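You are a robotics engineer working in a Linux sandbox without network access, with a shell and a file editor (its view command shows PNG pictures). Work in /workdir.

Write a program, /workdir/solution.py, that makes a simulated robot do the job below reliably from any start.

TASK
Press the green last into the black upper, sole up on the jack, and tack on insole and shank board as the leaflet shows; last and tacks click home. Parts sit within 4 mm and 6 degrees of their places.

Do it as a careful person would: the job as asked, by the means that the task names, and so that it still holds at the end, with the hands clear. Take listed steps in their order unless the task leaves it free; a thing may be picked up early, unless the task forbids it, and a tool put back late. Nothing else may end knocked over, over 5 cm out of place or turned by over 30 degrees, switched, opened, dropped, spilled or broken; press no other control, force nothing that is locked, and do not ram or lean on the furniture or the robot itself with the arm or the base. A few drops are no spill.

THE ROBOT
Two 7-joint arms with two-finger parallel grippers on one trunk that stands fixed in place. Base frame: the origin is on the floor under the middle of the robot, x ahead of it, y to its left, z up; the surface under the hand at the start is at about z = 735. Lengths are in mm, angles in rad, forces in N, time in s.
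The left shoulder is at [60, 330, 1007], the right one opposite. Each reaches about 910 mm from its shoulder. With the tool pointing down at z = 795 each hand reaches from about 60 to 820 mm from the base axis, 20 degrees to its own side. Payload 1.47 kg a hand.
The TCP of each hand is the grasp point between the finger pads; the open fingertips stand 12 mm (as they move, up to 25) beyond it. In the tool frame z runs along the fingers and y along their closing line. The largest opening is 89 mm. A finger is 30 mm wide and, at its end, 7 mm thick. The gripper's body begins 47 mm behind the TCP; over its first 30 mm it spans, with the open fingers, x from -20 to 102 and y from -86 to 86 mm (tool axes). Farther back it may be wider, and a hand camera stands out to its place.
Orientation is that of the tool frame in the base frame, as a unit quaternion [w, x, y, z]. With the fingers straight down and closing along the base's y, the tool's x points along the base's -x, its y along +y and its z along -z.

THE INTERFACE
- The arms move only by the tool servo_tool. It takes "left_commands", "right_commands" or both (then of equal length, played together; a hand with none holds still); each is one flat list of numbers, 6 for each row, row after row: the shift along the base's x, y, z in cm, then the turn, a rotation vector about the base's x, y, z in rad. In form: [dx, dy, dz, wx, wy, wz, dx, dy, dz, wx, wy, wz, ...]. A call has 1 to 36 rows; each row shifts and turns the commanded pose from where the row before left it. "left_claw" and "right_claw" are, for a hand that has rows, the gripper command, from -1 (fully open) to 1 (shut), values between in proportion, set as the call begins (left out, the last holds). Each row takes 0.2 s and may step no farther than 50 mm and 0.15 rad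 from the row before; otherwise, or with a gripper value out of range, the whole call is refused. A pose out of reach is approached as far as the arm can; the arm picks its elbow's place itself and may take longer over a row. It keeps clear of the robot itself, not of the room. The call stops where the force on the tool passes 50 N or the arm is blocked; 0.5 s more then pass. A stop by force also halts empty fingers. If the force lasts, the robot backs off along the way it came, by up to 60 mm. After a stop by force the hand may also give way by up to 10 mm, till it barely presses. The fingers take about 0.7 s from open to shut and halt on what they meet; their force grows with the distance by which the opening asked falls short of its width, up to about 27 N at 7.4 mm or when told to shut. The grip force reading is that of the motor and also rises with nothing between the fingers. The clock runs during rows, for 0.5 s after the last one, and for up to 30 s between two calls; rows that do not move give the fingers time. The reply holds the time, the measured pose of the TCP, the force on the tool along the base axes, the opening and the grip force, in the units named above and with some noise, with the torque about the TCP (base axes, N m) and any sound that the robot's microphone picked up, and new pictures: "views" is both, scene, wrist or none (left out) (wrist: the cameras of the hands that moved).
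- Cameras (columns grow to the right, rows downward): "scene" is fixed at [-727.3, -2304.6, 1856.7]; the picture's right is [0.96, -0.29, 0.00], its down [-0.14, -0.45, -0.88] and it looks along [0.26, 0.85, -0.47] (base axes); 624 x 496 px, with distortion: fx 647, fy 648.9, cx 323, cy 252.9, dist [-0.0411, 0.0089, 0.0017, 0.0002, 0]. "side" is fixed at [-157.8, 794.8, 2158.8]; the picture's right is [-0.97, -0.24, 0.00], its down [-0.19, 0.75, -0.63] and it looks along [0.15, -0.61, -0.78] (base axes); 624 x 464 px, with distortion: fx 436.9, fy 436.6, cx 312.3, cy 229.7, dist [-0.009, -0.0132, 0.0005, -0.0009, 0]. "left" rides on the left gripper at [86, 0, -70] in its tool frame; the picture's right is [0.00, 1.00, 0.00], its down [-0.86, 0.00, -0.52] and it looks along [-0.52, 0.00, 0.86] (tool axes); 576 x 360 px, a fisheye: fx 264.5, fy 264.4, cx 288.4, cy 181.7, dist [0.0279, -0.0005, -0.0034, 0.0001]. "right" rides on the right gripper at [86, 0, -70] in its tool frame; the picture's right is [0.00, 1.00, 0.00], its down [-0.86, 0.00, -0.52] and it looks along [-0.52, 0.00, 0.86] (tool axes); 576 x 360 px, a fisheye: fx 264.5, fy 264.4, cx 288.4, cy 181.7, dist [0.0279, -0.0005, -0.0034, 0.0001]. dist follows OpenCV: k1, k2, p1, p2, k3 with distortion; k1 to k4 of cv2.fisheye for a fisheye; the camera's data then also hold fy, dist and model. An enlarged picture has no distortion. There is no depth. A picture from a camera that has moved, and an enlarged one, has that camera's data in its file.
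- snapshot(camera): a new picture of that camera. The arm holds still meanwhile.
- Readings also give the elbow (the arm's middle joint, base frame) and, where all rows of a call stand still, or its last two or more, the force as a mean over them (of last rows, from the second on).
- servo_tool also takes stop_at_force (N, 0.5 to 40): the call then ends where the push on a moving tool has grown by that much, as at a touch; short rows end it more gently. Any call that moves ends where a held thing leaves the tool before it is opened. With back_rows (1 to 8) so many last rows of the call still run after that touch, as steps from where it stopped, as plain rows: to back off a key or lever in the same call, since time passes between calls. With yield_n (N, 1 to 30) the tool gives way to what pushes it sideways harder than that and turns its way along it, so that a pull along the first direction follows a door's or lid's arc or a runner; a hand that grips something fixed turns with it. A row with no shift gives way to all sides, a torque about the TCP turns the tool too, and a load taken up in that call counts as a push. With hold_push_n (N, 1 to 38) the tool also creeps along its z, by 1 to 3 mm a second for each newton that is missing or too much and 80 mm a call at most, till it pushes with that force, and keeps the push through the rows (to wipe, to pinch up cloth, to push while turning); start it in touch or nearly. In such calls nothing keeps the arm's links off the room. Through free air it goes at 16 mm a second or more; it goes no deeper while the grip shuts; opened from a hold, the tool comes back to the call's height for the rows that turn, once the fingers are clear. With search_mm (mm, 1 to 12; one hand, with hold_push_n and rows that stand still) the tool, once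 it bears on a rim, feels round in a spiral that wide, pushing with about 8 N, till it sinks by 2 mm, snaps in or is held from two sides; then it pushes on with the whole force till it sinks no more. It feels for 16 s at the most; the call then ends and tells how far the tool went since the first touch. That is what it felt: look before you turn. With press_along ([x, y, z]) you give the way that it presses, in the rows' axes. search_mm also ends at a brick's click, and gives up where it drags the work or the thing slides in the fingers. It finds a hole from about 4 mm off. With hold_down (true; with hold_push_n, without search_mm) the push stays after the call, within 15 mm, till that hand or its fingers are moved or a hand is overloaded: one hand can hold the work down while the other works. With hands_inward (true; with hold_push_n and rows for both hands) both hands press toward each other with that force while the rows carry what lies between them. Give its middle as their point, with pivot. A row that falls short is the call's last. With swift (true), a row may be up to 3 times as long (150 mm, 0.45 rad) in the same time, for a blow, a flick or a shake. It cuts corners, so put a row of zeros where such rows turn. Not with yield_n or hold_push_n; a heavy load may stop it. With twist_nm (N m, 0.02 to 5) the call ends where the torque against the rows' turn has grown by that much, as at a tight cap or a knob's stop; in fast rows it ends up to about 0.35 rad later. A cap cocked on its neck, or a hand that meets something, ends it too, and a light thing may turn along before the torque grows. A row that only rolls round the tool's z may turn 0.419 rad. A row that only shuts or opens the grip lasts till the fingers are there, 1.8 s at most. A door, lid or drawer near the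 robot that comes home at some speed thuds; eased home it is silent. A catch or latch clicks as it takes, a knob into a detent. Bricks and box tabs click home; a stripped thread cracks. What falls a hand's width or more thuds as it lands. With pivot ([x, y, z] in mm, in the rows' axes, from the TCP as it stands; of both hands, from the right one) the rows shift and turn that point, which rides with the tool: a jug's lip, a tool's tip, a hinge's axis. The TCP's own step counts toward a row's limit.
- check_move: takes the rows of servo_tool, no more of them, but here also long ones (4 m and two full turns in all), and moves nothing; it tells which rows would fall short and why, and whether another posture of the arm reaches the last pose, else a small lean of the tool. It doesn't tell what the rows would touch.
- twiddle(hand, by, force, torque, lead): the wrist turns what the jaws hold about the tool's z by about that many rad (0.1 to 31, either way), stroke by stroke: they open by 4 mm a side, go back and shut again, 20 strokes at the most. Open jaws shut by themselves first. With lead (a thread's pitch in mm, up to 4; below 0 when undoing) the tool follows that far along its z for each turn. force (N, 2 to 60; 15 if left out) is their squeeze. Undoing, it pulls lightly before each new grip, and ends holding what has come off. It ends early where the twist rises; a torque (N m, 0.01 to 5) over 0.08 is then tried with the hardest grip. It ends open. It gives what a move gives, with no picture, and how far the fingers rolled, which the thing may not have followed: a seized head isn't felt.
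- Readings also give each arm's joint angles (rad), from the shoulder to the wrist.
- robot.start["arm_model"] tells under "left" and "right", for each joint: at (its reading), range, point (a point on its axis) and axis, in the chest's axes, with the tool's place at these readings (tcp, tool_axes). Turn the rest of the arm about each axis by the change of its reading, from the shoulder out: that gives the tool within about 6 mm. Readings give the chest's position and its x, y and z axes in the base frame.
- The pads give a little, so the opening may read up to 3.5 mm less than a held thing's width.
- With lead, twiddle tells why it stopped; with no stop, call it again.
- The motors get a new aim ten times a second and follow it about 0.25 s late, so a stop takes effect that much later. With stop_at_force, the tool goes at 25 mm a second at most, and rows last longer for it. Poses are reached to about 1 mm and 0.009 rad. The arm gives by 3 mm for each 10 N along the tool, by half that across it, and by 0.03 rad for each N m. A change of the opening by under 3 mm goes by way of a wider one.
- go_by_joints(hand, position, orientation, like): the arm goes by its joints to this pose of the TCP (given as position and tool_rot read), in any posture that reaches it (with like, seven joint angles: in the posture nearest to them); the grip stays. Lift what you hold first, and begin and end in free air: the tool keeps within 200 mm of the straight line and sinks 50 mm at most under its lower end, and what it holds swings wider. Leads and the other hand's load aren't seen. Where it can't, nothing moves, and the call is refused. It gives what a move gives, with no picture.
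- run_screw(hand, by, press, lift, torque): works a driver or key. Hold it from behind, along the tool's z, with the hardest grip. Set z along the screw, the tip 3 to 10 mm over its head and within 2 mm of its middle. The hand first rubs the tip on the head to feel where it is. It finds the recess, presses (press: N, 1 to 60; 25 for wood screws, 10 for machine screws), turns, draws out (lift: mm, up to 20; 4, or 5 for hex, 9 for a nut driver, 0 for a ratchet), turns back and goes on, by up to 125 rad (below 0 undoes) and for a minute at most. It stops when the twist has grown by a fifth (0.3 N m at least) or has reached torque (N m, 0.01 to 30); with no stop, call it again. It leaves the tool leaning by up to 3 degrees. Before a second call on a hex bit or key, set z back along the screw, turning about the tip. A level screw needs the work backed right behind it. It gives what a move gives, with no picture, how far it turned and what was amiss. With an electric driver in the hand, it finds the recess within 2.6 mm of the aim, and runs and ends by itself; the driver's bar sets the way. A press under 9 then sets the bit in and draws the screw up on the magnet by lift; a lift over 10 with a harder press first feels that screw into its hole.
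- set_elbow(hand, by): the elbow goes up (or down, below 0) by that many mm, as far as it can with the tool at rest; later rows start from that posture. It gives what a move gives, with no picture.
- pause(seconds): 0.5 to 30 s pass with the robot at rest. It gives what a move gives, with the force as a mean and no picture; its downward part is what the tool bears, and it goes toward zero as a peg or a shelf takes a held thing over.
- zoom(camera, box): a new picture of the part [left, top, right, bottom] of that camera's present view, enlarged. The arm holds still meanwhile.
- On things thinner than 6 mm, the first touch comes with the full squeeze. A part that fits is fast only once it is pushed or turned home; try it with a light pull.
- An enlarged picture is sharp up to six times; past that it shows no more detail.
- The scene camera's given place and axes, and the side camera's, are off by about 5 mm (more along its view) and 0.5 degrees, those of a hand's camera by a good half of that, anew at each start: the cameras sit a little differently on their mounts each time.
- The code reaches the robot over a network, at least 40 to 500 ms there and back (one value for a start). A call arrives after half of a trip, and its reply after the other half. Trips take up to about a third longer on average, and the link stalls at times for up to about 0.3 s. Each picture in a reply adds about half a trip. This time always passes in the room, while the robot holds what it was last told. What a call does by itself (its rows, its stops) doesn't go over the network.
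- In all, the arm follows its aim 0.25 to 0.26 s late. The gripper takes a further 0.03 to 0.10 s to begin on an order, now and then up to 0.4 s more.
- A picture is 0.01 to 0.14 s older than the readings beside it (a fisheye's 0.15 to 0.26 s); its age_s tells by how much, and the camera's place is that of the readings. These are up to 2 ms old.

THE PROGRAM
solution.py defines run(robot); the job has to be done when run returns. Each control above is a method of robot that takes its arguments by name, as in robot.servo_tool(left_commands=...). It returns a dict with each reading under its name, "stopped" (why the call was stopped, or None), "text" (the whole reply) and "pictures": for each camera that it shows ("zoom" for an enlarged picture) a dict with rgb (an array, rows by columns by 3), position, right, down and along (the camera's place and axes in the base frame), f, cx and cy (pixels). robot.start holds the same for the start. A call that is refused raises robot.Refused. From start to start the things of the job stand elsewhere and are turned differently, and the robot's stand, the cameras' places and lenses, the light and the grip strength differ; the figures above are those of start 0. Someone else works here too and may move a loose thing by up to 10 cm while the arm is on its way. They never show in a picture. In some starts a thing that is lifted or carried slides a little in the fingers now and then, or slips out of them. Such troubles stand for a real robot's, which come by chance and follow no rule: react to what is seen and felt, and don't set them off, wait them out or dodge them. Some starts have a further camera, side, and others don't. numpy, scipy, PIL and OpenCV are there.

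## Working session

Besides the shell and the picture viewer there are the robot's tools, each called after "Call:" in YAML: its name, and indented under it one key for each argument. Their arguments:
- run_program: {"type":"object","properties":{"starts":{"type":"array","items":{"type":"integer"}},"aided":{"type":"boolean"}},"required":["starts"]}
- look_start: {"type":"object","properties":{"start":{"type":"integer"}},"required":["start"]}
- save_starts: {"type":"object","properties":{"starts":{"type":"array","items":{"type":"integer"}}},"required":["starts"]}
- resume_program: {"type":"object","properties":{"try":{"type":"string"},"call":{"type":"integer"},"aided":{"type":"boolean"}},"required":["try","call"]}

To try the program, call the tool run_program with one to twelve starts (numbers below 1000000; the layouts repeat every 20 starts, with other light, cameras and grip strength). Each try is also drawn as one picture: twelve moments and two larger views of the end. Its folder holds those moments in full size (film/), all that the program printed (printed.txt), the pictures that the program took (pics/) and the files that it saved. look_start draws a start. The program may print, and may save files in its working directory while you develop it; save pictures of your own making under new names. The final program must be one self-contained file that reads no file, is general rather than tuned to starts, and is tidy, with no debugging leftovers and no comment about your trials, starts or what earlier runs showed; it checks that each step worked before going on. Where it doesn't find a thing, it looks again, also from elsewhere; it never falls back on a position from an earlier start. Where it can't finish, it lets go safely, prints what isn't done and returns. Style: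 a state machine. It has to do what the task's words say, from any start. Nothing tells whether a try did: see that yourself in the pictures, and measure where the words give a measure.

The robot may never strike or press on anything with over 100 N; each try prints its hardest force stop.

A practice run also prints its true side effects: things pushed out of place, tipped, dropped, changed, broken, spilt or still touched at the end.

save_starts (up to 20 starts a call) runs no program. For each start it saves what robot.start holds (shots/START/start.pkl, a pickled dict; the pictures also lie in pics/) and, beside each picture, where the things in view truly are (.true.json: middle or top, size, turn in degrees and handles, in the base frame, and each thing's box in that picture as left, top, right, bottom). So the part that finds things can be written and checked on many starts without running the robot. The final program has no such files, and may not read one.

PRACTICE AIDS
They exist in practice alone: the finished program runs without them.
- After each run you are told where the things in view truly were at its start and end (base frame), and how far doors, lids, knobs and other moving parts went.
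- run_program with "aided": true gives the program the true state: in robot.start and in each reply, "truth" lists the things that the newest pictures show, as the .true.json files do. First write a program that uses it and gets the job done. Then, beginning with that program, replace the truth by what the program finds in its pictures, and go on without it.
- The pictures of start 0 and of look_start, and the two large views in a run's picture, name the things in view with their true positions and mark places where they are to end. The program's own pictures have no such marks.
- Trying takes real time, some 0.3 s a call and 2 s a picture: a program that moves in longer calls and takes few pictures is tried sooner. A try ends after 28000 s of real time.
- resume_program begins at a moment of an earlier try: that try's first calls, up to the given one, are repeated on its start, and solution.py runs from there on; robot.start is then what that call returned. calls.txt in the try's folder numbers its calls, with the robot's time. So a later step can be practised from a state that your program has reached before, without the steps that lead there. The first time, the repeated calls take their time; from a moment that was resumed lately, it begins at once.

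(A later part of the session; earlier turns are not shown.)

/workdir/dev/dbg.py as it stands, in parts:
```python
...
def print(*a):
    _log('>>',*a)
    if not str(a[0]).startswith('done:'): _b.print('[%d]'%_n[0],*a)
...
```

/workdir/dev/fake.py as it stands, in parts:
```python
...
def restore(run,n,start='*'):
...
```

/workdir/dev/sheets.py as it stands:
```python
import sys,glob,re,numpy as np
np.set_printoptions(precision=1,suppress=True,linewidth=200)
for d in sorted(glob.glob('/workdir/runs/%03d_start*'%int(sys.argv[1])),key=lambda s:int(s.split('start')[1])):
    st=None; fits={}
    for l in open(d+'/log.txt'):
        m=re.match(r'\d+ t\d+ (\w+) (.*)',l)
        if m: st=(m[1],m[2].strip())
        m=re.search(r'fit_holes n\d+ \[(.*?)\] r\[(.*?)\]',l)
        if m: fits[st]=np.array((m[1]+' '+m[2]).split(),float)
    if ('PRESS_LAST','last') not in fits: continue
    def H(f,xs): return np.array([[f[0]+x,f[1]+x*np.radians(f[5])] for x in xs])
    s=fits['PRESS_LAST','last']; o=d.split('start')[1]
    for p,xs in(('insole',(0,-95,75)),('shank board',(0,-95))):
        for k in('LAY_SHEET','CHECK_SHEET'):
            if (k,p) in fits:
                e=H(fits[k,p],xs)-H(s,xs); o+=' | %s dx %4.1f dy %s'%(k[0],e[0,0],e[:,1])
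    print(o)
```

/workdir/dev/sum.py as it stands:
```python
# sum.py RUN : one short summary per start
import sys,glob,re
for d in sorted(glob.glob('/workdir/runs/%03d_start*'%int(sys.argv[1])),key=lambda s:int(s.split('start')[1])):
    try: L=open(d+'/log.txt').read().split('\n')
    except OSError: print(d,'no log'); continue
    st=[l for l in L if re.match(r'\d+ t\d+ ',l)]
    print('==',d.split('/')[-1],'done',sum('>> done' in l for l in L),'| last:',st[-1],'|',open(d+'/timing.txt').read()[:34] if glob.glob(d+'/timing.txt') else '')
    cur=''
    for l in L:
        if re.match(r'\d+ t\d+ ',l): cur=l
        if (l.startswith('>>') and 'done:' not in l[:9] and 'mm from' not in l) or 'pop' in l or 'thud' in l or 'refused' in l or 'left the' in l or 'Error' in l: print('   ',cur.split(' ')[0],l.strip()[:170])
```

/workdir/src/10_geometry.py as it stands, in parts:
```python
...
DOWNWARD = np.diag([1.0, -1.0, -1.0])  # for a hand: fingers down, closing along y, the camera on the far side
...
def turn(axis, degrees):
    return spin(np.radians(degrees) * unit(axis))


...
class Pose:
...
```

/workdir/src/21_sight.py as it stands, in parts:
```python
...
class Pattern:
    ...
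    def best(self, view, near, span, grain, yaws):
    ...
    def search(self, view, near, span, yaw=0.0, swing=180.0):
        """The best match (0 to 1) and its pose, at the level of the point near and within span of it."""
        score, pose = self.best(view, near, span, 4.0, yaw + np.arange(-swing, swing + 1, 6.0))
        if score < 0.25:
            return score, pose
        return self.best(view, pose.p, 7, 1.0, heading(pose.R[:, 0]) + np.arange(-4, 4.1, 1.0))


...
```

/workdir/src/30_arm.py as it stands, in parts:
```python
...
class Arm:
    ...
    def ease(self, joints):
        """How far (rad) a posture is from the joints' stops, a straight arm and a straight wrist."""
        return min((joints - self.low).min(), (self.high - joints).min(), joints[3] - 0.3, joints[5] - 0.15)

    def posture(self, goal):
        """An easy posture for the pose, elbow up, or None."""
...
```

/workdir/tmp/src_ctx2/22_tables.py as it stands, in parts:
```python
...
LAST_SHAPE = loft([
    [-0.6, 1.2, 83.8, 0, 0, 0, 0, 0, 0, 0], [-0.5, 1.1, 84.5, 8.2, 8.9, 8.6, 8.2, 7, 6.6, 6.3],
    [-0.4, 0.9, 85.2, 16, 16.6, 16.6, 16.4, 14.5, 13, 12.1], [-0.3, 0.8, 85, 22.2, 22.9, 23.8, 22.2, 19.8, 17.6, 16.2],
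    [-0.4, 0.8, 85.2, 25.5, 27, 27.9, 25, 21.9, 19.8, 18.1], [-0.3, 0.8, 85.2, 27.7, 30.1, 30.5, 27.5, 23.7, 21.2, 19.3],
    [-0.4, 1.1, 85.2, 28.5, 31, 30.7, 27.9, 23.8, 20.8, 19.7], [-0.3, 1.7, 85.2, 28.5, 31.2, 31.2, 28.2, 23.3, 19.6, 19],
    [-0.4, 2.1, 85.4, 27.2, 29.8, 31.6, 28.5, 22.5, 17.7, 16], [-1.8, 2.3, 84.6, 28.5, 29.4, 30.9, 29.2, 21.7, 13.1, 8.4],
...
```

Call:
run_program:
  starts: [12,13,14,15,16,17,18,19,0,4,7,10]
  aided: true

```text
start 12: the program ran to its end; ended at 810 s after 413 calls; force stops 0; side effects: none; picture: runs/027_start12/film.png
truly, at the start (base frame, mm): moulded upper middle [421.0, 197.0, 773.0], turned 0.0 degrees; punched insole middle [421.0, -92.0, 750.0], turned 0.0 degrees; shank board middle [366.0, -182.0, 750.0], turned 0.0 degrees; tack-holed last middle [356.0, 317.0, 777.0], turned -4.0 degrees; insole tack middle [236.0, -183.0, 741.0], turned -135.0 degrees; insole tack middle [254.0, -250.0, 741.0], turned 10.0 degrees; insole tack middle [500.0, -252.0, 741.0], turned -166.0 degrees; cork filler middle [435.0, -338.0, 751.0], turned 0.0 degrees; tan lift middle [424.0, -425.0, 752.0], turned 0.0 degrees; tack block middle [380.0, -250.0, 746.0], turned -90.0 degrees; ribbed heel tip middle [348.0, -425.0, 753.0], turned -90.0 degrees; steel shank strip middle [310.0, -338.0, 750.0], turned 0.0 degrees; dark lift middle [502.0, -425.0, 752.0], turned 0.0 degrees; soling parts board middle [385.0, -440.0, 742.0], turned -90.0 degrees; chestnut lift middle [270.0, -425.0, 752.0], turned 0.0 degrees; left-foot leather outsole middle [385.0, -530.0, 751.0], turned 0.0 degrees
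truly, at the end (base frame, mm): moulded upper middle [410.0, 55.0, 821.0], turned 0.0 degrees; punched insole middle [411.0, 55.0, 861.0], turned 0.0 degrees; shank board middle [361.0, 56.0, 864.0], turned 0.0 degrees; tack-holed last middle [410.0, 55.0, 817.0], turned 0.0 degrees; insole tack middle [486.0, 55.0, 863.0], turned 0.0 degrees; insole tack middle [316.0, 55.0, 866.0], turned 2.0 degrees; insole tack middle [411.0, 55.0, 866.0], turned -179.0 degrees; ribbed heel tip middle [348.0, -425.0, 753.0], turned -90.0 degrees; steel shank strip middle [310.0, -338.0, 750.0], turned 0.0 degrees; tan lift middle [424.0, -425.0, 752.0], turned 0.0 degrees; cork filler middle [435.0, -338.0, 751.0], turned 0.0 degrees; chestnut lift middle [270.0, -425.0, 752.0], turned 0.0 degrees; soling parts board middle [385.0, -440.0, 742.0], turned -90.0 degrees; tack block middle [380.0, -250.0, 746.0], turned -90.0 degrees; dark lift middle [502.0, -425.0, 752.0], turned 0.0 degrees; left-foot leather outsole middle [385.0, -530.0, 751.0], turned 0.0 degrees
[413] 4 of 4 clicks heard, 3 tacks seen in their places

start 13: the program ran to its end; ended at 814 s after 398 calls; force stops 0; side effects: none; picture: runs/027_start13/film.png
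truly, at the start (base frame, mm): moulded upper middle [413.0, 282.0, 773.0], turned 1.0 degrees; punched insole middle [409.0, 21.0, 750.0], turned 4.0 degrees; shank board middle [361.0, -72.0, 750.0], turned 4.0 degrees; tack-holed last middle [358.0, 407.0, 777.0], turned -2.0 degrees; insole tack middle [229.0, -108.0, 741.0], turned 99.0 degrees; insole tack middle [379.0, -142.0, 757.0], turned 91.0 degrees; insole tack middle [598.0, -73.0, 741.0], turned -168.0 degrees; tack block middle [379.0, -142.0, 746.0], turned -89.0 degrees; cork filler middle [435.0, -238.0, 751.0], turned 0.0 degrees; insole rest middle [412.0, -13.0, 742.0], turned -86.0 degrees; steel shank strip middle [310.0, -238.0, 750.0], turned 0.0 degrees; tan lift middle [424.0, -325.0, 752.0], turned 0.0 degrees; dark lift middle [502.0, -325.0, 752.0], turned 0.0 degrees; ribbed heel tip middle [348.0, -325.0, 753.0], turned -90.0 degrees; soling parts board middle [385.0, -340.0, 742.0], turned -90.0 degrees; lasting leaflet middle [679.0, 214.0, 868.0], turned -86.0 degrees
truly, at the end (base frame, mm): moulded upper middle [408.0, 156.0, 820.0], turned 1.0 degrees; punched insole middle [409.0, 157.0, 861.0], turned 1.0 degrees; shank board middle [359.0, 156.0, 864.0], turned 1.0 degrees; tack-holed last middle [408.0, 156.0, 817.0], turned 1.0 degrees; insole tack middle [485.0, 158.0, 863.0], turned -174.0 degrees; insole tack middle [315.0, 155.0, 866.0], turned 72.0 degrees; insole tack middle [410.0, 157.0, 866.0], turned -180.0 degrees; ribbed heel tip middle [348.0, -325.0, 753.0], turned -90.0 degrees; left-foot leather outsole middle [385.0, -430.0, 751.0], turned 0.0 degrees; tan lift middle [424.0, -325.0, 752.0], turned 0.0 degrees; chestnut lift middle [270.0, -325.0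, 752.0], turned 0.0 degrees; soling parts board middle [385.0, -340.0, 742.0], turned -90.0 degrees; steel shank strip middle [310.0, -238.0, 750.0], turned 0.0 degrees; dark lift middle [502.0, -325.0, 752.0], turned 0.0 degrees; cork filler middle [435.0, -238.0, 751.0], turned 0.0 degrees; star nut middle [575.0, -445.0, 744.0], turned 90.0 degrees
[398] 4 of 4 clicks heard, 3 tacks seen in their places

start 14: the program ran to its end; ended at 912 s after 460 calls; force stops 0; side effects: none; picture: runs/027_start14/film.png
truly, at the start (base frame, mm): moulded upper middle [444.0, 141.0, 773.0], turned 2.0 degrees; punched insole middle [407.0, -115.0, 750.0], turned 0.0 degrees; shank board middle [352.0, -204.0, 750.0], turned 0.0 degrees; tack-holed last middle [486.0, 262.0, 777.0], turned 1.0 degrees; insole tack middle [352.0, -287.0, 741.0], turned 23.0 degrees; insole tack middle [441.0, -302.0, 757.0], turned 96.0 degrees; insole tack middle [602.0, -183.0, 741.0], turned -35.0 degrees; tack block middle [441.0, -302.0, 746.0], turned -84.0 degrees; cork filler middle [485.0, -388.0, 751.0], turned 0.0 degrees; steel shank strip middle [360.0, -388.0, 750.0], turned 0.0 degrees; insole rest middle [407.0, -150.0, 742.0], turned -90.0 degrees; lasting leaflet middle [749.0, 85.0, 868.0], turned -93.0 degrees; ribbed heel tip middle [398.0, -475.0, 753.0], turned -90.0 degrees; tan lift middle [474.0, -475.0, 752.0], turned 0.0 degrees; chestnut lift middle [320.0, -475.0, 752.0], turned 0.0 degrees; soling parts board middle [435.0, -490.0, 742.0], turned -90.0 degrees
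truly, at the end (base frame, mm): moulded upper middle [460.0, 6.0, 820.0], turned 0.0 degrees; punched insole middle [461.0, 6.0, 861.0], turned 1.0 degrees; shank board middle [411.0, 5.0, 864.0], turned 1.0 degrees; tack-holed last middle [460.0, 6.0, 817.0], turned 1.0 degrees; insole tack middle [461.0, 6.0, 866.0], turned -170.0 degrees; insole tack middle [366.0, 5.0, 866.0], turned 76.0 degrees; insole tack middle [536.0, 6.0, 863.0], turned 179.0 degrees; steel shank strip middle [360.0, -388.0, 750.0], turned 0.0 degrees; ribbed heel tip middle [398.0, -475.0, 753.0], turned -90.0 degrees; chestnut lift middle [320.0, -475.0, 752.0], turned 0.0 degrees; cork filler middle [485.0, -388.0, 751.0], turned 0.0 degrees; tack block middle [441.0, -302.0, 746.0], turned -84.0 degrees; tan lift middle [474.0, -475.0, 752.0], turned 0.0 degrees; soling parts board middle [435.0, -490.0, 742.0], turned -90.0 degrees; left-foot leather outsole middle [435.0, -580.0, 751.0], turned 0.0 degrees; dark lift middle [552.0, -475.0, 752.0], turned 0.0 degrees
[135] TURN_SHOE: the left arm was stopped on its way (stopped in row 18 (left hand): the held thing left the tool; the commanded pose is now the measured one)
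[460] 4 of 4 clicks heard, 3 tacks seen in their places

start 15: the program ran to its end; ended at 1076 s after 458 calls; force stops 0; side effects: none; picture: runs/027_start15/film.png
truly, at the start (base frame, mm): moulded upper middle [523.0, 190.0, 773.0], turned 4.0 degrees; punched insole middle [450.0, -80.0, 750.0], turned 0.0 degrees; shank board middle [395.0, -170.0, 750.0], turned 0.0 degrees; tack-holed last middle [454.0, 316.0, 777.0], turned -2.0 degrees; insole tack middle [312.0, 15.0, 747.0], turned -101.0 degrees; insole tack middle [318.0, -227.0, 741.0], turned 94.0 degrees; insole tack middle [634.0, -212.0, 741.0], turned 85.0 degrees; tack block middle [430.0, -250.0, 746.0], turned -90.0 degrees; cork filler middle [485.0, -338.0, 751.0], turned 0.0 degrees; steel shank strip middle [360.0, -338.0, 750.0], turned 0.0 degrees; insole rest middle [450.0, -115.0, 742.0], turned -90.0 degrees; tan lift middle [474.0, -425.0, 752.0], turned 0.0 degrees; ribbed heel tip middle [398.0, -425.0, 753.0], turned -90.0 degrees; dark lift middle [552.0, -425.0, 752.0], turned 0.0 degrees; soling parts board middle [435.0, -440.0, 742.0], turned -90.0 degrees; chestnut lift middle [320.0, -425.0, 752.0], turned 0.0 degrees
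truly, at the end (base frame, mm): moulded upper middle [459.0, 56.0, 820.0], turned 1.0 degrees; punched insole middle [460.0, 57.0, 861.0], turned 1.0 degrees; shank board middle [412.0, 55.0, 864.0], turned 1.0 degrees; tack-holed last middle [459.0, 56.0, 817.0], turned 1.0 degrees; insole tack middle [461.0, 56.0, 866.0], turned -12.0 degrees; insole tack middle [536.0, 57.0, 863.0], turned 178.0 degrees; insole tack middle [366.0, 55.0, 866.0], turned -178.0 degrees; steel shank strip middle [360.0, -338.0, 750.0], turned 0.0 degrees; ribbed heel tip middle [398.0, -425.0, 753.0], turned -90.0 degrees; chestnut lift middle [320.0, -425.0, 752.0], turned 0.0 degrees; tan lift middle [474.0, -425.0, 752.0], turned 0.0 degrees; soling parts board middle [435.0, -440.0, 742.0], turned -90.0 degrees; cork filler middle [485.0, -338.0, 751.0], turned 0.0 degrees; tack block middle [430.0, -250.0, 746.0], turned -90.0 degrees; left-foot leather outsole middle [435.0, -530.0, 751.0], turned 0.0 degrees; dark lift middle [552.0, -425.0, 752.0], turned 0.0 degrees
[458] 4 of 4 clicks heard, 3 tacks seen in their places

start 16: the program ran to its end; ended at 805 s after 398 calls; force stops 0; side effects: none; picture: runs/027_start16/film.png
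truly, at the start (base frame, mm): moulded upper middle [424.0, 250.0, 773.0], turned 1.0 degrees; punched insole middle [393.0, -25.0, 750.0], turned 0.0 degrees; shank board middle [339.0, -115.0, 750.0], turned 0.0 degrees; tack-holed last middle [386.0, 362.0, 777.0], turned 1.0 degrees; insole tack middle [337.0, -187.0, 741.0], turned 91.0 degrees; insole tack middle [385.0, -213.0, 757.0], turned 91.0 degrees; insole tack middle [514.0, -200.0, 741.0], turned -70.0 degrees; lasting leaflet middle [680.0, 23.0, 868.0], turned -92.0 degrees; insole rest middle [393.0, -60.0, 742.0], turned -90.0 degrees; tack block middle [385.0, -213.0, 746.0], turned -89.0 degrees; steel shank strip middle [310.0, -288.0, 750.0], turned 0.0 degrees; cork filler middle [435.0, -288.0, 751.0], turned 0.0 degrees; ribbed heel tip middle [348.0, -375.0, 753.0], turned -90.0 degrees; chestnut lift middle [270.0, -375.0, 752.0], turned 0.0 degrees; tan lift middle [424.0, -375.0, 752.0], turned 0.0 degrees; soling parts board middle [385.0, -390.0, 742.0], turned -90.0 degrees
truly, at the end (base frame, mm): moulded upper middle [410.0, 105.0, 820.0], turned 0.0 degrees; punched insole middle [412.0, 104.0, 861.0], turned 0.0 degrees; shank board middle [362.0, 105.0, 864.0], turned 0.0 degrees; tack-holed last middle [410.0, 105.0, 817.0], turned 0.0 degrees; insole tack middle [486.0, 105.0, 863.0], turned -174.0 degrees; insole tack middle [316.0, 105.0, 866.0], turned 96.0 degrees; insole tack middle [411.0, 105.0, 866.0], turned -2.0 degrees; ribbed heel tip middle [348.0, -375.0, 753.0], turned -90.0 degrees; tan lift middle [424.0, -375.0, 752.0], turned 0.0 degrees; chestnut lift middle [270.0, -375.0, 752.0], turned 0.0 degrees; soling parts board middle [385.0, -390.0,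 742.0], turned -90.0 degrees; left-foot leather outsole middle [385.0, -480.0, 751.0], turned 0.0 degrees; steel shank strip middle [310.0, -288.0, 750.0], turned 0.0 degrees; cork filler middle [435.0, -288.0, 751.0], turned 0.0 degrees; dark lift middle [502.0, -375.0, 752.0], turned 0.0 degrees; tack block middle [385.0, -215.0, 746.0], turned -89.0 degrees
[398] 4 of 4 clicks heard, 3 tacks seen in their places

start 17: the program ran to its end; ended at 408 s after 172 calls; force stops 0; side effects: wl last is still touched; picture: runs/027_start17/film.png
truly, at the start (base frame, mm): moulded upper middle [347.0, 342.0, 773.0], turned 0.0 degrees; punched insole middle [421.0, 61.0, 750.0], turned 0.0 degrees; shank board middle [367.0, -29.0, 750.0], turned 0.0 degrees; tack-holed last middle [380.0, 472.0, 777.0], turned 0.0 degrees; insole tack middle [241.0, -77.0, 741.0], turned 65.0 degrees; insole tack middle [375.0, -93.0, 757.0], turned 90.0 degrees; insole tack middle [481.0, -103.0, 741.0], turned -162.0 degrees; tack block middle [375.0, -93.0, 746.0], turned -90.0 degrees; cork filler middle [435.0, -188.0, 751.0], turned 0.0 degrees; insole rest middle [421.0, 26.0, 742.0], turned -90.0 degrees; steel shank strip middle [310.0, -188.0, 750.0], turned 0.0 degrees; lasting leaflet middle [697.0, 243.0, 868.0], turned -98.0 degrees; ribbed heel tip middle [348.0, -275.0, 753.0], turned -90.0 degrees; tan lift middle [424.0, -275.0, 752.0], turned 0.0 degrees; chestnut lift middle [270.0, -275.0, 752.0], turned 0.0 degrees; dark lift middle [502.0, -275.0, 752.0], turned 0.0 degrees
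truly, at the end (base frame, mm): moulded upper middle [411.0, 205.0, 820.0], turned 0.0 degrees; punched insole middle [421.0, 61.0, 750.0], turned 0.0 degrees; shank board middle [367.0, -29.0, 750.0], turned 0.0 degrees; tack-holed last middle [413.0, 200.0, 938.0], turned -2.0 degrees; insole tack middle [241.0, -77.0, 741.0], turned 65.0 degrees; insole tack middle [375.0, -93.0, 757.0], turned 90.0 degrees; insole tack middle [481.0, -103.0, 741.0], turned -162.0 degrees; insole rest middle [421.0, 26.0, 742.0], turned -90.0 degrees; lasting leaflet middle [697.0, 243.0, 868.0], turned -98.0 degrees; tack block middle [375.0, -93.0, 746.0], turned -90.0 degrees
[162] SEAT_SHOE: the right arm did not get where it should (None)
[163] RECOVER: the right arm did not get where it should (None)
[164] RECOVER: the right arm did not get where it should (None)
[165] RECOVER: the right arm did not get where it should (None)
[165] not done: last, insole, shank board, waist tack, heel tack, toe tack
[166] GIVE_UP: the right arm has no way to [378. 473. 925.]

start 18: the program ran to its end; ended at 941 s after 509 calls; force stops 0; side effects: none; picture: runs/027_start18/film.png
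truly, at the start (base frame, mm): moulded upper middle [554.0, 188.0, 773.0], turned -1.0 degrees; punched insole middle [558.0, -63.0, 750.0], turned 0.0 degrees; shank board middle [503.0, -153.0, 750.0], turned 0.0 degrees; tack-holed last middle [573.0, 313.0, 777.0], turned 1.0 degrees; insole tack middle [415.0, -255.0, 741.0], turned 150.0 degrees; insole tack middle [591.0, -283.0, 741.0], turned 136.0 degrees; insole tack middle [648.0, -216.0, 741.0], turned 128.0 degrees; steel shank strip middle [460.0, -338.0, 750.0], turned 0.0 degrees; tack block middle [531.0, -253.0, 746.0], turned -90.0 degrees; chestnut lift middle [420.0, -425.0, 752.0], turned 0.0 degrees; ribbed heel tip middle [498.0, -425.0, 753.0], turned -90.0 degrees; cork filler middle [585.0, -338.0, 751.0], turned 0.0 degrees; tan lift middle [574.0, -425.0, 752.0], turned 0.0 degrees; soling parts board middle [535.0, -440.0, 742.0], turned -90.0 degrees; insole rest middle [558.0, -98.0, 742.0], turned -90.0 degrees; dark lift middle [652.0, -425.0, 752.0], turned 0.0 degrees
truly, at the end (base frame, mm): moulded upper middle [558.0, 56.0, 820.0], turned 1.0 degrees; punched insole middle [559.0, 56.0, 861.0], turned 1.0 degrees; shank board middle [509.0, 56.0, 864.0], turned 1.0 degrees; tack-holed last middle [558.0, 56.0, 817.0], turned 1.0 degrees; insole tack middle [560.0, 56.0, 866.0], turned -179.0 degrees; insole tack middle [635.0, 58.0, 863.0], turned -169.0 degrees; insole tack middle [465.0, 55.0, 866.0], turned -179.0 degrees; chestnut lift middle [420.0, -425.0, 752.0], turned 0.0 degrees; steel shank strip middle [460.0, -338.0, 750.0], turned 0.0 degrees; ribbed heel tip middle [498.0, -425.0, 753.0], turned -90.0 degrees; soling parts board middle [535.0, -440.0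, 742.0], turned -90.0 degrees; tan lift middle [574.0, -425.0, 752.0], turned 0.0 degrees; tack block middle [529.0, -250.0, 746.0], turned -87.0 degrees; cork filler middle [585.0, -338.0, 751.0], turned 0.0 degrees; left-foot leather outsole middle [535.0, -529.0, 751.0], turned 0.0 degrees; dark lift middle [652.0, -425.0, 752.0], turned 0.0 degrees
[401] DRIVE_TACK: the pin or its hole cannot be made out
[423] PICK_TACK: the tack has been moved
[504] 4 of 4 clicks heard, 3 tacks seen in their places

start 19: the program ran to its end; ended at 1020 s after 546 calls; force stops 0; side effects: none; picture: runs/027_start19/film.png
truly, at the start (base frame, mm): moulded upper middle [404.0, 241.0, 773.0], turned 3.0 degrees; punched insole middle [400.0, -30.0, 750.0], turned 0.0 degrees; shank board middle [345.0, -120.0, 750.0], turned 0.0 degrees; tack-holed last middle [364.0, 371.0, 777.0], turned -4.0 degrees; insole tack middle [284.0, 57.0, 753.0], turned 158.0 degrees; insole tack middle [342.0, -229.0, 741.0], turned 4.0 degrees; insole tack middle [597.0, -130.0, 741.0], turned -102.0 degrees; insole rest middle [400.0, -65.0, 742.0], turned -90.0 degrees; tack block middle [343.0, -192.0, 746.0], turned -89.0 degrees; lasting leaflet middle [690.0, 148.0, 868.0], turned -79.0 degrees; cork filler middle [435.0, -288.0, 751.0], turned 0.0 degrees; steel shank strip middle [310.0, -288.0, 750.0], turned 0.0 degrees; ribbed heel tip middle [348.0, -375.0, 753.0], turned -90.0 degrees; tan lift middle [424.0, -375.0, 752.0], turned 0.0 degrees
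truly, at the end (base frame, mm): moulded upper middle [409.0, 106.0, 820.0], turned 1.0 degrees; punched insole middle [410.0, 107.0, 861.0], turned 1.0 degrees; shank board middle [360.0, 106.0, 864.0], turned 2.0 degrees; tack-holed last middle [409.0, 106.0, 817.0], turned 1.0 degrees; insole tack middle [485.0, 109.0, 863.0], turned -117.0 degrees; insole tack middle [410.0, 107.0, 866.0], turned -133.0 degrees; insole tack middle [315.0, 104.0, 866.0], turned -178.0 degrees; ribbed heel tip middle [348.0, -375.0, 753.0], turned -90.0 degrees; tan lift middle [424.0, -375.0, 752.0], turned 0.0 degrees; chestnut lift middle [270.0, -375.0, 752.0], turned 0.0 degrees; soling parts board middle [385.0, -390.0, 742.0], turned -90.0 degrees; left-foot leather outsole middle [385.0, -480.0, 751.0], turned 0.0 degrees; steel shank strip middle [310.0, -288.0, 750.0], turned 0.0 degrees; cork filler middle [435.0, -288.0, 751.0], turned 0.0 degrees; dark lift middle [502.0, -375.0, 752.0], turned 0.0 degrees; tack block middle [343.0, -192.0, 746.0], turned -89.0 degrees
[255] PICK_SHEET: the right arm did not get where it should (stopped in row 3 (right hand): the held thing left the tool; the commanded pose is now the measured one)
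[464] PICK_TACK: the tack has been moved
[546] 4 of 4 clicks heard, 3 tacks seen in their places

start 0: the program ran to its end; ended at 337 s after 129 calls; force stops 0; side effects: wl upper is still touched; picture: runs/027_start0/film.png
truly, at the start (base frame, mm): moulded upper middle [683.0, 230.0, 773.0], turned 2.0 degrees; punched insole middle [619.0, -32.0, 750.0], turned -1.0 degrees; shank board middle [563.0, -120.0, 750.0], turned -1.0 degrees; tack-holed last middle [660.0, 357.0, 777.0], turned 0.0 degrees; insole tack middle [499.0, 73.0, 741.0], turned 143.0 degrees; insole tack middle [505.0, -193.0, 741.0], turned -67.0 degrees; insole tack middle [748.0, -184.0, 741.0], turned 106.0 degrees; steel shank strip middle [560.0, -288.0, 750.0], turned 0.0 degrees; chestnut lift middle [520.0, -375.0, 752.0], turned 0.0 degrees; tack block middle [630.0, -200.0, 746.0], turned -90.0 degrees; insole rest middle [618.0, -66.0, 742.0], turned -91.0 degrees; ribbed heel tip middle [598.0, -375.0, 753.0], turned -90.0 degrees; cork filler middle [685.0, -288.0, 751.0], turned 0.0 degrees; soling parts board middle [635.0, -390.0, 742.0], turned -90.0 degrees; tan lift middle [674.0, -375.0, 752.0], turned 0.0 degrees; left-foot leather outsole middle [635.0, -479.0, 751.0], turned 0.0 degrees
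truly, at the end (base frame, mm): moulded upper middle [523.0, 199.0, 1076.0], turned 0.0 degrees; punched insole middle [619.0, -32.0, 750.0], turned -1.0 degrees; shank board middle [563.0, -120.0, 750.0], turned -1.0 degrees; tack-holed last middle [660.0, 357.0, 777.0], turned 0.0 degrees; insole tack middle [468.0, 203.0, 741.0], turned 40.0 degrees; insole tack middle [505.0, -193.0, 741.0], turned -67.0 degrees; insole tack middle [748.0, -184.0, 741.0], turned 106.0 degrees; insole rest middle [618.0, -66.0, 742.0], turned -91.0 degrees
[126] SEAT_SHOE: the right arm has no way to [644. 109. 973.]
[127] SEAT_SHOE: the right arm has no way to [644. 109. 973.]
[128] SEAT_SHOE: the right arm has no way to [644. 109. 973.]
[129] SEAT_SHOE: the right arm has no way to [644. 109. 973.]
[129] not done: upper, last, insole, shank board, waist tack, heel tack, toe tack
[129] GIVE_UP: the right arm has no way to [682. 230. 925.]

start 4: the program ran to its end; ended at 839 s after 373 calls; force stops 0; side effects: none; picture: runs/027_start4/film.png
truly, at the start (base frame, mm): moulded upper middle [376.0, 196.0, 773.0], turned 1.0 degrees; punched insole middle [412.0, -74.0, 750.0], turned 0.0 degrees; shank board middle [357.0, -164.0, 750.0], turned 0.0 degrees; tack-holed last middle [393.0, 319.0, 777.0], turned -6.0 degrees; insole tack middle [316.0, -264.0, 757.0], turned 90.0 degrees; insole tack middle [299.0, -220.0, 741.0], turned -85.0 degrees; insole tack middle [489.0, -234.0, 741.0], turned -122.0 degrees; cork filler middle [435.0, -338.0, 751.0], turned 0.0 degrees; tan lift middle [424.0, -425.0, 752.0], turned 0.0 degrees; ribbed heel tip middle [348.0, -425.0, 753.0], turned -90.0 degrees; steel shank strip middle [310.0, -338.0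, 750.0], turned 0.0 degrees; tack block middle [356.0, -264.0, 746.0], turned -90.0 degrees; dark lift middle [502.0, -425.0, 752.0], turned 0.0 degrees; soling parts board middle [385.0, -440.0, 742.0], turned -90.0 degrees; chestnut lift middle [270.0, -425.0, 752.0], turned 0.0 degrees; left-foot leather outsole middle [385.0, -530.0, 751.0], turned 0.0 degrees
truly, at the end (base frame, mm): moulded upper middle [409.0, 56.0, 820.0], turned 0.0 degrees; punched insole middle [411.0, 55.0, 861.0], turned 1.0 degrees; shank board middle [361.0, 55.0, 864.0], turned 1.0 degrees; tack-holed last middle [409.0, 56.0, 817.0], turned 0.0 degrees; insole tack middle [315.0, 55.0, 866.0], turned 71.0 degrees; insole tack middle [485.0, 56.0, 863.0], turned 179.0 degrees; insole tack middle [410.0, 56.0, 866.0], turned -179.0 degrees; ribbed heel tip middle [348.0, -425.0, 753.0], turned -90.0 degrees; steel shank strip middle [310.0, -338.0, 750.0], turned 0.0 degrees; tan lift middle [424.0, -425.0, 752.0], turned 0.0 degrees; cork filler middle [435.0, -338.0, 751.0], turned 0.0 degrees; chestnut lift middle [270.0, -425.0, 752.0], turned 0.0 degrees; soling parts board middle [385.0, -440.0, 742.0], turned -90.0 degrees; tack block middle [356.0, -264.0, 746.0], turned -90.0 degrees; dark lift middle [502.0, -425.0, 752.0], turned 0.0 degrees; left-foot leather outsole middle [385.0, -530.0, 751.0], turned 0.0 degrees
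[370] 4 of 4 clicks heard, 3 tacks seen in their places

start 7: the program ran to its end; ended at 888 s after 436 calls; force stops 0; side effects: none; picture: runs/027_start7/film.png
truly, at the start (base frame, mm): moulded upper middle [477.0, 331.0, 773.0], turned 2.0 degrees; punched insole middle [488.0, 71.0, 750.0], turned 0.0 degrees; shank board middle [433.0, -18.0, 750.0], turned 0.0 degrees; tack-holed last middle [423.0, 459.0, 777.0], turned 3.0 degrees; insole tack middle [335.0, -92.0, 741.0], turned -134.0 degrees; insole tack middle [425.0, -130.0, 741.0], turned -76.0 degrees; insole tack middle [607.0, -112.0, 741.0], turned -146.0 degrees; cork filler middle [485.0, -188.0, 751.0], turned 0.0 degrees; tack block middle [430.0, -100.0, 746.0], turned -90.0 degrees; steel shank strip middle [360.0, -188.0, 750.0], turned 0.0 degrees; ribbed heel tip middle [398.0, -275.0, 753.0], turned -90.0 degrees; tan lift middle [474.0, -275.0, 752.0], turned 0.0 degrees; insole rest middle [488.0, 37.0, 742.0], turned -90.0 degrees; soling parts board middle [435.0, -290.0, 742.0], turned -90.0 degrees; dark lift middle [552.0, -275.0, 752.0], turned 0.0 degrees; chestnut lift middle [320.0, -275.0, 752.0], turned 0.0 degrees
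truly, at the end (base frame, mm): moulded upper middle [460.0, 206.0, 820.0], turned 0.0 degrees; punched insole middle [461.0, 205.0, 861.0], turned 0.0 degrees; shank board middle [411.0, 205.0, 864.0], turned 1.0 degrees; tack-holed last middle [460.0, 206.0, 817.0], turned 1.0 degrees; insole tack middle [536.0, 207.0, 863.0], turned 178.0 degrees; insole tack middle [366.0, 205.0, 866.0], turned -171.0 degrees; insole tack middle [461.0, 206.0, 866.0], turned -180.0 degrees; left-foot leather outsole middle [435.0, -380.0, 751.0], turned 0.0 degrees; ribbed heel tip middle [398.0, -275.0, 753.0], turned -90.0 degrees; chestnut lift middle [320.0, -275.0, 752.0], turned 0.0 degrees; soling parts board middle [435.0, -290.0, 742.0], turned -90.0 degrees; tan lift middle [474.0, -275.0, 752.0], turned 0.0 degrees; steel shank strip middle [360.0, -188.0, 750.0], turned 0.0 degrees; dark lift middle [552.0, -275.0, 752.0], turned 0.0 degrees; cork filler middle [485.0, -188.0, 751.0], turned 0.0 degrees; sole clamp bar middle [298.0, -595.0, 745.0], turned -90.0 degrees
[436] 4 of 4 clicks heard, 3 tacks seen in their places

start 10: the program ran to its end; ended at 997 s after 508 calls; force stops 0; side effects: none; picture: runs/027_start10/film.png
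truly, at the start (base frame, mm): moulded upper middle [408.0, 244.0, 773.0], turned -2.0 degrees; punched insole middle [450.0, -30.0, 750.0], turned 0.0 degrees; shank board middle [395.0, -120.0, 750.0], turned 0.0 degrees; tack-holed last middle [455.0, 375.0, 777.0], turned -2.0 degrees; insole tack middle [296.0, 135.0, 741.0], turned -169.0 degrees; insole tack middle [317.0, -192.0, 741.0], turned -42.0 degrees; insole tack middle [634.0, -109.0, 741.0], turned 73.0 degrees; tack block middle [430.0, -200.0, 746.0], turned -90.0 degrees; insole rest middle [450.0, -65.0, 742.0], turned -90.0 degrees; steel shank strip middle [360.0, -288.0, 750.0], turned 0.0 degrees; cork filler middle [485.0, -288.0, 751.0], turned 0.0 degrees; ribbed heel tip middle [398.0, -375.0, 753.0], turned -90.0 degrees; lasting leaflet middle [762.0, 174.0, 868.0], turned -95.0 degrees; chestnut lift middle [320.0, -375.0, 752.0], turned 0.0 degrees; tan lift middle [474.0, -375.0, 752.0], turned 0.0 degrees; soling parts board middle [435.0, -390.0, 742.0], turned -90.0 degrees
truly, at the end (base frame, mm): moulded upper middle [460.0, 106.0, 821.0], turned 0.0 degrees; punched insole middle [462.0, 105.0, 861.0], turned 0.0 degrees; shank board middle [411.0, 105.0, 864.0], turned 0.0 degrees; tack-holed last middle [460.0, 106.0, 817.0], turned 0.0 degrees; insole tack middle [536.0, 106.0, 863.0], turned -10.0 degrees; insole tack middle [366.0, 106.0, 866.0], turned 179.0 degrees; insole tack middle [461.0, 106.0, 866.0], turned -180.0 degrees; ribbed heel tip middle [398.0, -375.0, 753.0], turned -90.0 degrees; chestnut lift middle [320.0, -375.0, 752.0], turned 0.0 degrees; steel shank strip middle [360.0, -288.0, 750.0], turned 0.0 degrees; tan lift middle [474.0, -375.0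, 752.0], turned 0.0 degrees; soling parts board middle [435.0, -390.0, 742.0], turned -90.0 degrees; left-foot leather outsole middle [435.0, -480.0, 751.0], turned 0.0 degrees; cork filler middle [485.0, -288.0, 751.0], turned 0.0 degrees; dark lift middle [552.0, -375.0, 752.0], turned 0.0 degrees; tack block middle [430.0, -200.0, 746.0], turned -90.0 degrees
[107] PICK_SHOE: the upper has been moved
[508] 4 of 4 clicks heard, 3 tacks seen in their places
```

```bash
cd /workdir; cp -r src bak/src_027; python dev/sum.py 027 | grep -v "was refused" | cut -c1-150; python dev/sheets.py 27; grep -h -A8 "SEAT_SHOE last" runs/027_start17/log.txt | cut -c1-170; grep -A6 -m1 "TURN_SHOE" runs/027_start0/log.txt | cut -c1-170
```

```text
== 027_start0 done 1 | last: 129 t337 GIVE_UP upper | start 23:30:24 wall 774 cpu 118 {'
    126 >> SEAT_SHOE: the right arm has no way to [644. 109. 973.]
    127 >> SEAT_SHOE: the right arm has no way to [644. 109. 973.]
    128 >> SEAT_SHOE: the right arm has no way to [644. 109. 973.]
    129 >> SEAT_SHOE: the right arm has no way to [644. 109. 973.]
    129 >> not done: upper, last, insole, shank board, waist tack, heel tack, toe tack
    129 >> GIVE_UP: the right arm has no way to [682. 230. 925.]
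== 027_start4 done 8 | last: 361 t811 INSPECT  | start 23:31:15 wall 1554 cpu 220 {
    361 >> 4 of 4 clicks heard, 3 tacks seen in their places
== 027_start7 done 8 | last: 427 t860 INSPECT  | start 23:30:24 wall 1704 cpu 256 {
    427 >> 4 of 4 clicks heard, 3 tacks seen in their places
== 027_start10 done 8 | last: 500 t974 INSPECT  | start 23:29:40 wall 1882 cpu 288 {
    94 >> PICK_SHOE: the upper has been moved
    500 >> 4 of 4 clicks heard, 3 tacks seen in their places
== 027_start12 done 8 | last: 405 t787 INSPECT  | start 23:31:16 wall 1584 cpu 214 {
    405 >> 4 of 4 clicks heard, 3 tacks seen in their places
== 027_start13 done 8 | last: 389 t786 INSPECT  | start 23:30:23 wall 1556 cpu 221 {
    389 >> 4 of 4 clicks heard, 3 tacks seen in their places
== 027_start14 done 8 | last: 450 t887 INSPECT  | start 23:29:40 wall 1776 cpu 260 {
    134 [135] stopped in row 18 (left hand): the held thing left the tool; the commanded pose is now the measured one heard: thud
    134 >> TURN_SHOE: the left arm was stopped on its way (stopped in row 18 (left hand): the held thing left the tool; the commanded pose is now the 
    450 >> 4 of 4 clicks heard, 3 tacks seen in their places
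== 027_start15 done 8 | last: 449 t1048 INSPECT  | start 23:29:41 wall 1850 cpu 257 {
    449 >> 4 of 4 clicks heard, 3 tacks seen in their places
== 027_start16 done 8 | last: 389 t778 INSPECT  | start 23:31:17 wall 1588 cpu 231 {
    389 >> 4 of 4 clicks heard, 3 tacks seen in their places
== 027_start17 done 2 | last: 165 t406 GIVE_UP last | start 23:31:18 wall 901 cpu 130 {'
    153 >> SEAT_SHOE: the right arm did not get where it should (None)
    162 >> RECOVER: the right arm did not get where it should (None)
    163 >> RECOVER: the right arm did not get where it should (None)
    164 >> RECOVER: the right arm did not get where it should (None)
    165 >> not done: last, insole, shank board, waist tack, heel tack, toe tack
    165 >> GIVE_UP: the right arm has no way to [378. 473. 925.]
== 027_start18 done 8 | last: 495 t916 INSPECT  | start 23:29:40 wall 1829 cpu 263 {
    388 >> DRIVE_TACK: the pin or its hole cannot be made out
    417 >> PICK_TACK: the tack has been moved
    495 >> 4 of 4 clicks heard, 3 tacks seen in their places
== 027_start19 done 8 | last: 537 t993 INSPECT  | start 23:30:19 wall 1886 cpu 274 {
    239 [255] stopped in row 3 (right hand): the held thing left the tool; the commanded pose is now the measured one
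    239 >> PICK_SHEET: the right arm did not get where it should (stopped in row 3 (right hand): the held thing left the tool; the commanded pose is n
    459 >> PICK_TACK: the tack has been moved
    537 >> 4 of 4 clicks heard, 3 tacks seen in their places
4 | L dx  0.2 dy [0. 0. 0.] | C dx  0.1 dy [-0.1  0.1 -0.2] | L dx  0.1 dy [-0.3 -0.1] | C dx  0.2 dy [-0.8 -0.6]
7 | L dx -0.3 dy [-0.3 -0.3 -0.3] | C dx -0.6 dy [-1.1 -0.4 -1.6] | L dx -0.4 dy [ 0.3 -0. ] | C dx -0.7 dy [-0.3 -0.3]
10 | L dx  0.5 dy [-0.2 -0.2 -0.2] | C dx  0.2 dy [0.6 1.3 0.1] | L dx -0.2 dy [0.5 0.5] | C dx -0.5 dy [0.8 0.8]
12 | L dx -0.1 dy [-0.2  0.1 -0.5] | C dx -0.5 dy [0.2 0.4 0.1] | L dx  0.3 dy [0.4 0.2] | C dx -0.1 dy [0.7 1.2]
13 | L dx  0.1 dy [0.4 0.2 0.5] | C dx -0.1 dy [ 0.5 -0.3  1.2] | L dx  0.0 dy [-0.4  0.1] | C dx -0.3 dy [-0.3 -0.3]
14 | L dx  0.0 dy [ 0.2 -0.3  0.6] | C dx  0.1 dy [0.8 0.3 1.2] | L dx -0.1 dy [0.3 0.1] | C dx -0.3 dy [ 0.  -0.3]
15 | L dx  0.6 dy [0. 0. 0.] | C dx -0.5 dy [0.9 0.9 0.9] | L dx  0.0 dy [-0.2 -0.2] | C dx  0.2 dy [-0.3 -0.8]
16 | L dx  0.3 dy [ 0.1  0.3 -0. ] | C dx  0.4 dy [ 0.   0.2 -0.1] | L dx  0.5 dy [0.1 0.1] | C dx  0.5 dy [0.8 1.5]
18 | L dx  0.4 dy [-0.2 -0.4 -0.1] | C dx  0.2 dy [0.1 0.1 0.1] | L dx -0.4 dy [-0.3 -0.1] | C dx -0.5 dy [0.2 0.2]
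19 | L dx  0.0 dy [ 0.1 -0.1  0.2] | C dx  0.5 dy [0.2 0.  0.3] | L dx -0.2 dy [0.4 0.2] | C dx -0.1 dy [ 0.8 -0. ]
153 t377 SEAT_SHOE last
   [155] carried in 2 calls [1.3, 0.6, -0.4, 1.2, 0.3, 1.4, 0.9] room 37
   [161] fit_shape 0.14 mid [415.  208.5 939.1] [408.8 207.9 981.8] r[ 1.  -6.4  1.8]
   [161] fit_shape 0.81 mid [422.8 201.5 943. ] [398.7 201.4 978.8] r[  1.  -32.   -1.7]
   truth tack-holed last [425.0, 203.0, 946.0] -4.0 32
>> SEAT_SHOE: the right arm did not get where it should (None)
162 t403 RECOVER last
>> RECOVER: the right arm did not get where it should (None)
163 t404 RECOVER last
113 t298 TURN_SHOE upper
   [114] carried in 1 calls [-0.5, 0.4, 0.2, 2.2, 1.3, 1.7, -1.0] room 84
   [120] fit_shape 0.83 mid [522.6 196.  957.1] [521.  159.3 957. ] r[-88.7   1.4  -0.6]
   [120] fit_shape 0.84 mid [522.6 196.  957.1] [521.  159.3 957. ] r[-88.7   1.4  -0.6]
   [123] take right [505.6 165.5 960.4] gap 76.2 asked 0.0
   truth moulded upper [523.0, 199.0, 957.0] -1.0 91
126 t332 SEAT_SHOE upper
```

```bash
cd /workdir; cat > dev/swing.py <<'E'
import sys,glob,re
for r in sys.argv[1:]:
  for d in sorted(glob.glob('/workdir/runs/%03d_start*'%int(r)),key=lambda s:int(s.split('start')[1])):
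    st=None; o=''; best=None
    for l in list(open(d+'/log.txt'))+['0 t0 END x']:
        m=re.match(r'\d+ t\d+ (\w+) (.*)',l)
        if m:
            if best: o+=' | %s %s %s'%(st[0][:4],st[1][:1],best[1])
            st=(m[1],m[2].strip()); best=None
        if st and st[0] in('TURN_SHOE','SEAT_SHOE'):
            m=re.search(r'fit_shape (\S+) .* r\[(.*?)\]',l)
            if m and (not best or float(m[1])>best[0]): best=(float(m[1]),' '.join('%.0f'%float(x) for x in m[2].split()[(st[0][0]=='S'):]) if st[0][0]=='T' else '%.0f'%float(m[2].split()[1]))
    print(d.split('/')[-1],o)
E
python dev/swing.py 25 27; python - <<'E'
exec(open('/workdir/dev/fake.py').read())
C=LAST_SHAPE.corners
for x in range(-50,11,10):
    i=np.abs(C[:,1,0]-x).argmin(); print(x,[(round(C[i,k,2]),round(C[i,k,1]),round(C[i,13-k,1])) for k in range(1,5)])
j=restore(27,126,0); a=j.right
for p in([644,109,973],[644,109,855],[540,205,973],[640,205,973]):
    print(p,[(l,None if (q:=a.posture(Pose(p,turn(Y,-l)@DOWNWARD))) is None else round(a.ease(q),2)) for l in(0,10,20,30,40,50)])
E
```

```text
025_start0 
025_start1  | TURN u -88 4 1 | SEAT u 0 | TURN l -88 3 2 | SEAT l -0
025_start2  | TURN u -89 2 1 | SEAT u -0 | TURN l -80 47 -42 | SEAT l -8
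025_start3  | TURN u -90 2 -0 | SEAT u 0 | TURN l -89 5 1 | SEAT l 0
025_start4  | TURN u -89 1 -0 | SEAT u -0 | TURN l -90 6 -1 | SEAT l 0
025_start5  | TURN u -89 1 -0 | SEAT u 0 | TURN l -89 4 2 | SEAT l -0
025_start6  | TURN u -90 1 -0 | SEAT u 1 | TURN l -84 43 -37 | SEAT l 0
025_start7  | TURN u -90 1 -0 | SEAT u 1 | TURN l -83 46 -42 | TURN l -80 43 -38 | TURN l -79 43 -38 | TURN l -80 43 -39
025_start8  | TURN u -90 2 -0 | SEAT u -0 | TURN l -89 6 -2 | SEAT l 1
025_start9  | TURN u -90 2 -0 | SEAT u 0 | TURN l -80 46 -40 | SEAT l -3
025_start10 
025_start11  | TURN u -90 1 -0 | SEAT u 0 | TURN l -79 47 -43 | SEAT l -10
027_start0  | TURN u -89 1 -1
027_start4  | TURN u -90 2 -0 | SEAT u 0 | TURN l -88 2 0 | SEAT l 0
027_start7  | TURN u -90 1 -1 | SEAT u 0 | TURN l -88 2 2 | SEAT l -0
027_start10  | TURN u -88 1 -1 | SEAT u 0 | TURN l -88 2 1 | SEAT l -0
027_start12  | TURN u -89 2 0 | SEAT u 1 | TURN l -88 2 1 | SEAT l -0
027_start13  | TURN u -89 2 0 | SEAT u -1 | TURN l -86 2 1 | SEAT l -1
027_start14  | TURN u -90 2 -0 | SEAT u 1 | TURN l -88 2 1 | SEAT l 0
027_start15  | TURN u -90 1 -1 | SEAT u 1 | TURN l -89 2 1 | SEAT l 1
027_start16  | TURN u -89 2 1 | SEAT u -0 | TURN l -88 2 1 | SEAT l -9
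027_start17  | TURN u -89 2 0 | SEAT u 0 | TURN l -87 2 1 | SEAT l -32
027_start18  | TURN u -90 1 0 | SEAT u 0 | TURN l -89 2 1 | SEAT l -0
027_start19  | TURN u -90 2 1 | SEAT u -0 | TURN l -88 3 0 | SEAT l 0
-50 [(8, 31, -31), (23, 31, -32), (43, 28, -29), (62, 23, -23)]
-40 [(8, 30, -31), (23, 31, -32), (43, 28, -29), (62, 22, -23)]
-30 [(8, 29, -30), (24, 31, -32), (43, 28, -29), (62, 21, -23)]
-20 [(8, 28, -31), (24, 29, -33), (43, 27, -31), (62, 20, -24)]
-10 [(8, 28, -32), (23, 29, -33), (41, 28, -32), (60, 20, -24)]
0 [(8, 29, -35), (20, 30, -35), (36, 29, -34), (51, 21, -27)]
10 [(8, 31, -36), (19, 31, -36), (34, 30, -35), (48, 23, -28)]
[644, 109, 973] [(0, None), (10, None), (20, np.float64(0.72)), (30, np.float64(0.73)), (40, np.float64(0.58)), (50, np.float64(0.51))]
[644, 109, 855] [(0, None), (10, np.float64(0.63)), (20, np.float64(0.69)), (30, np.float64(0.5)), (40, np.float64(0.4)), (50, np.float64(0.43))]
[540, 205, 973] [(0, None), (10, np.float64(0.27)), (20, np.float64(0.71)), (30, np.float64(0.87)), (40, np.float64(0.77)), (50, np.float64(0.75))]
[640, 205, 973] [(0, None), (10, None), (20, None), (30, None), (40, np.float64(0.62)), (50, np.float64(0.67))]
```

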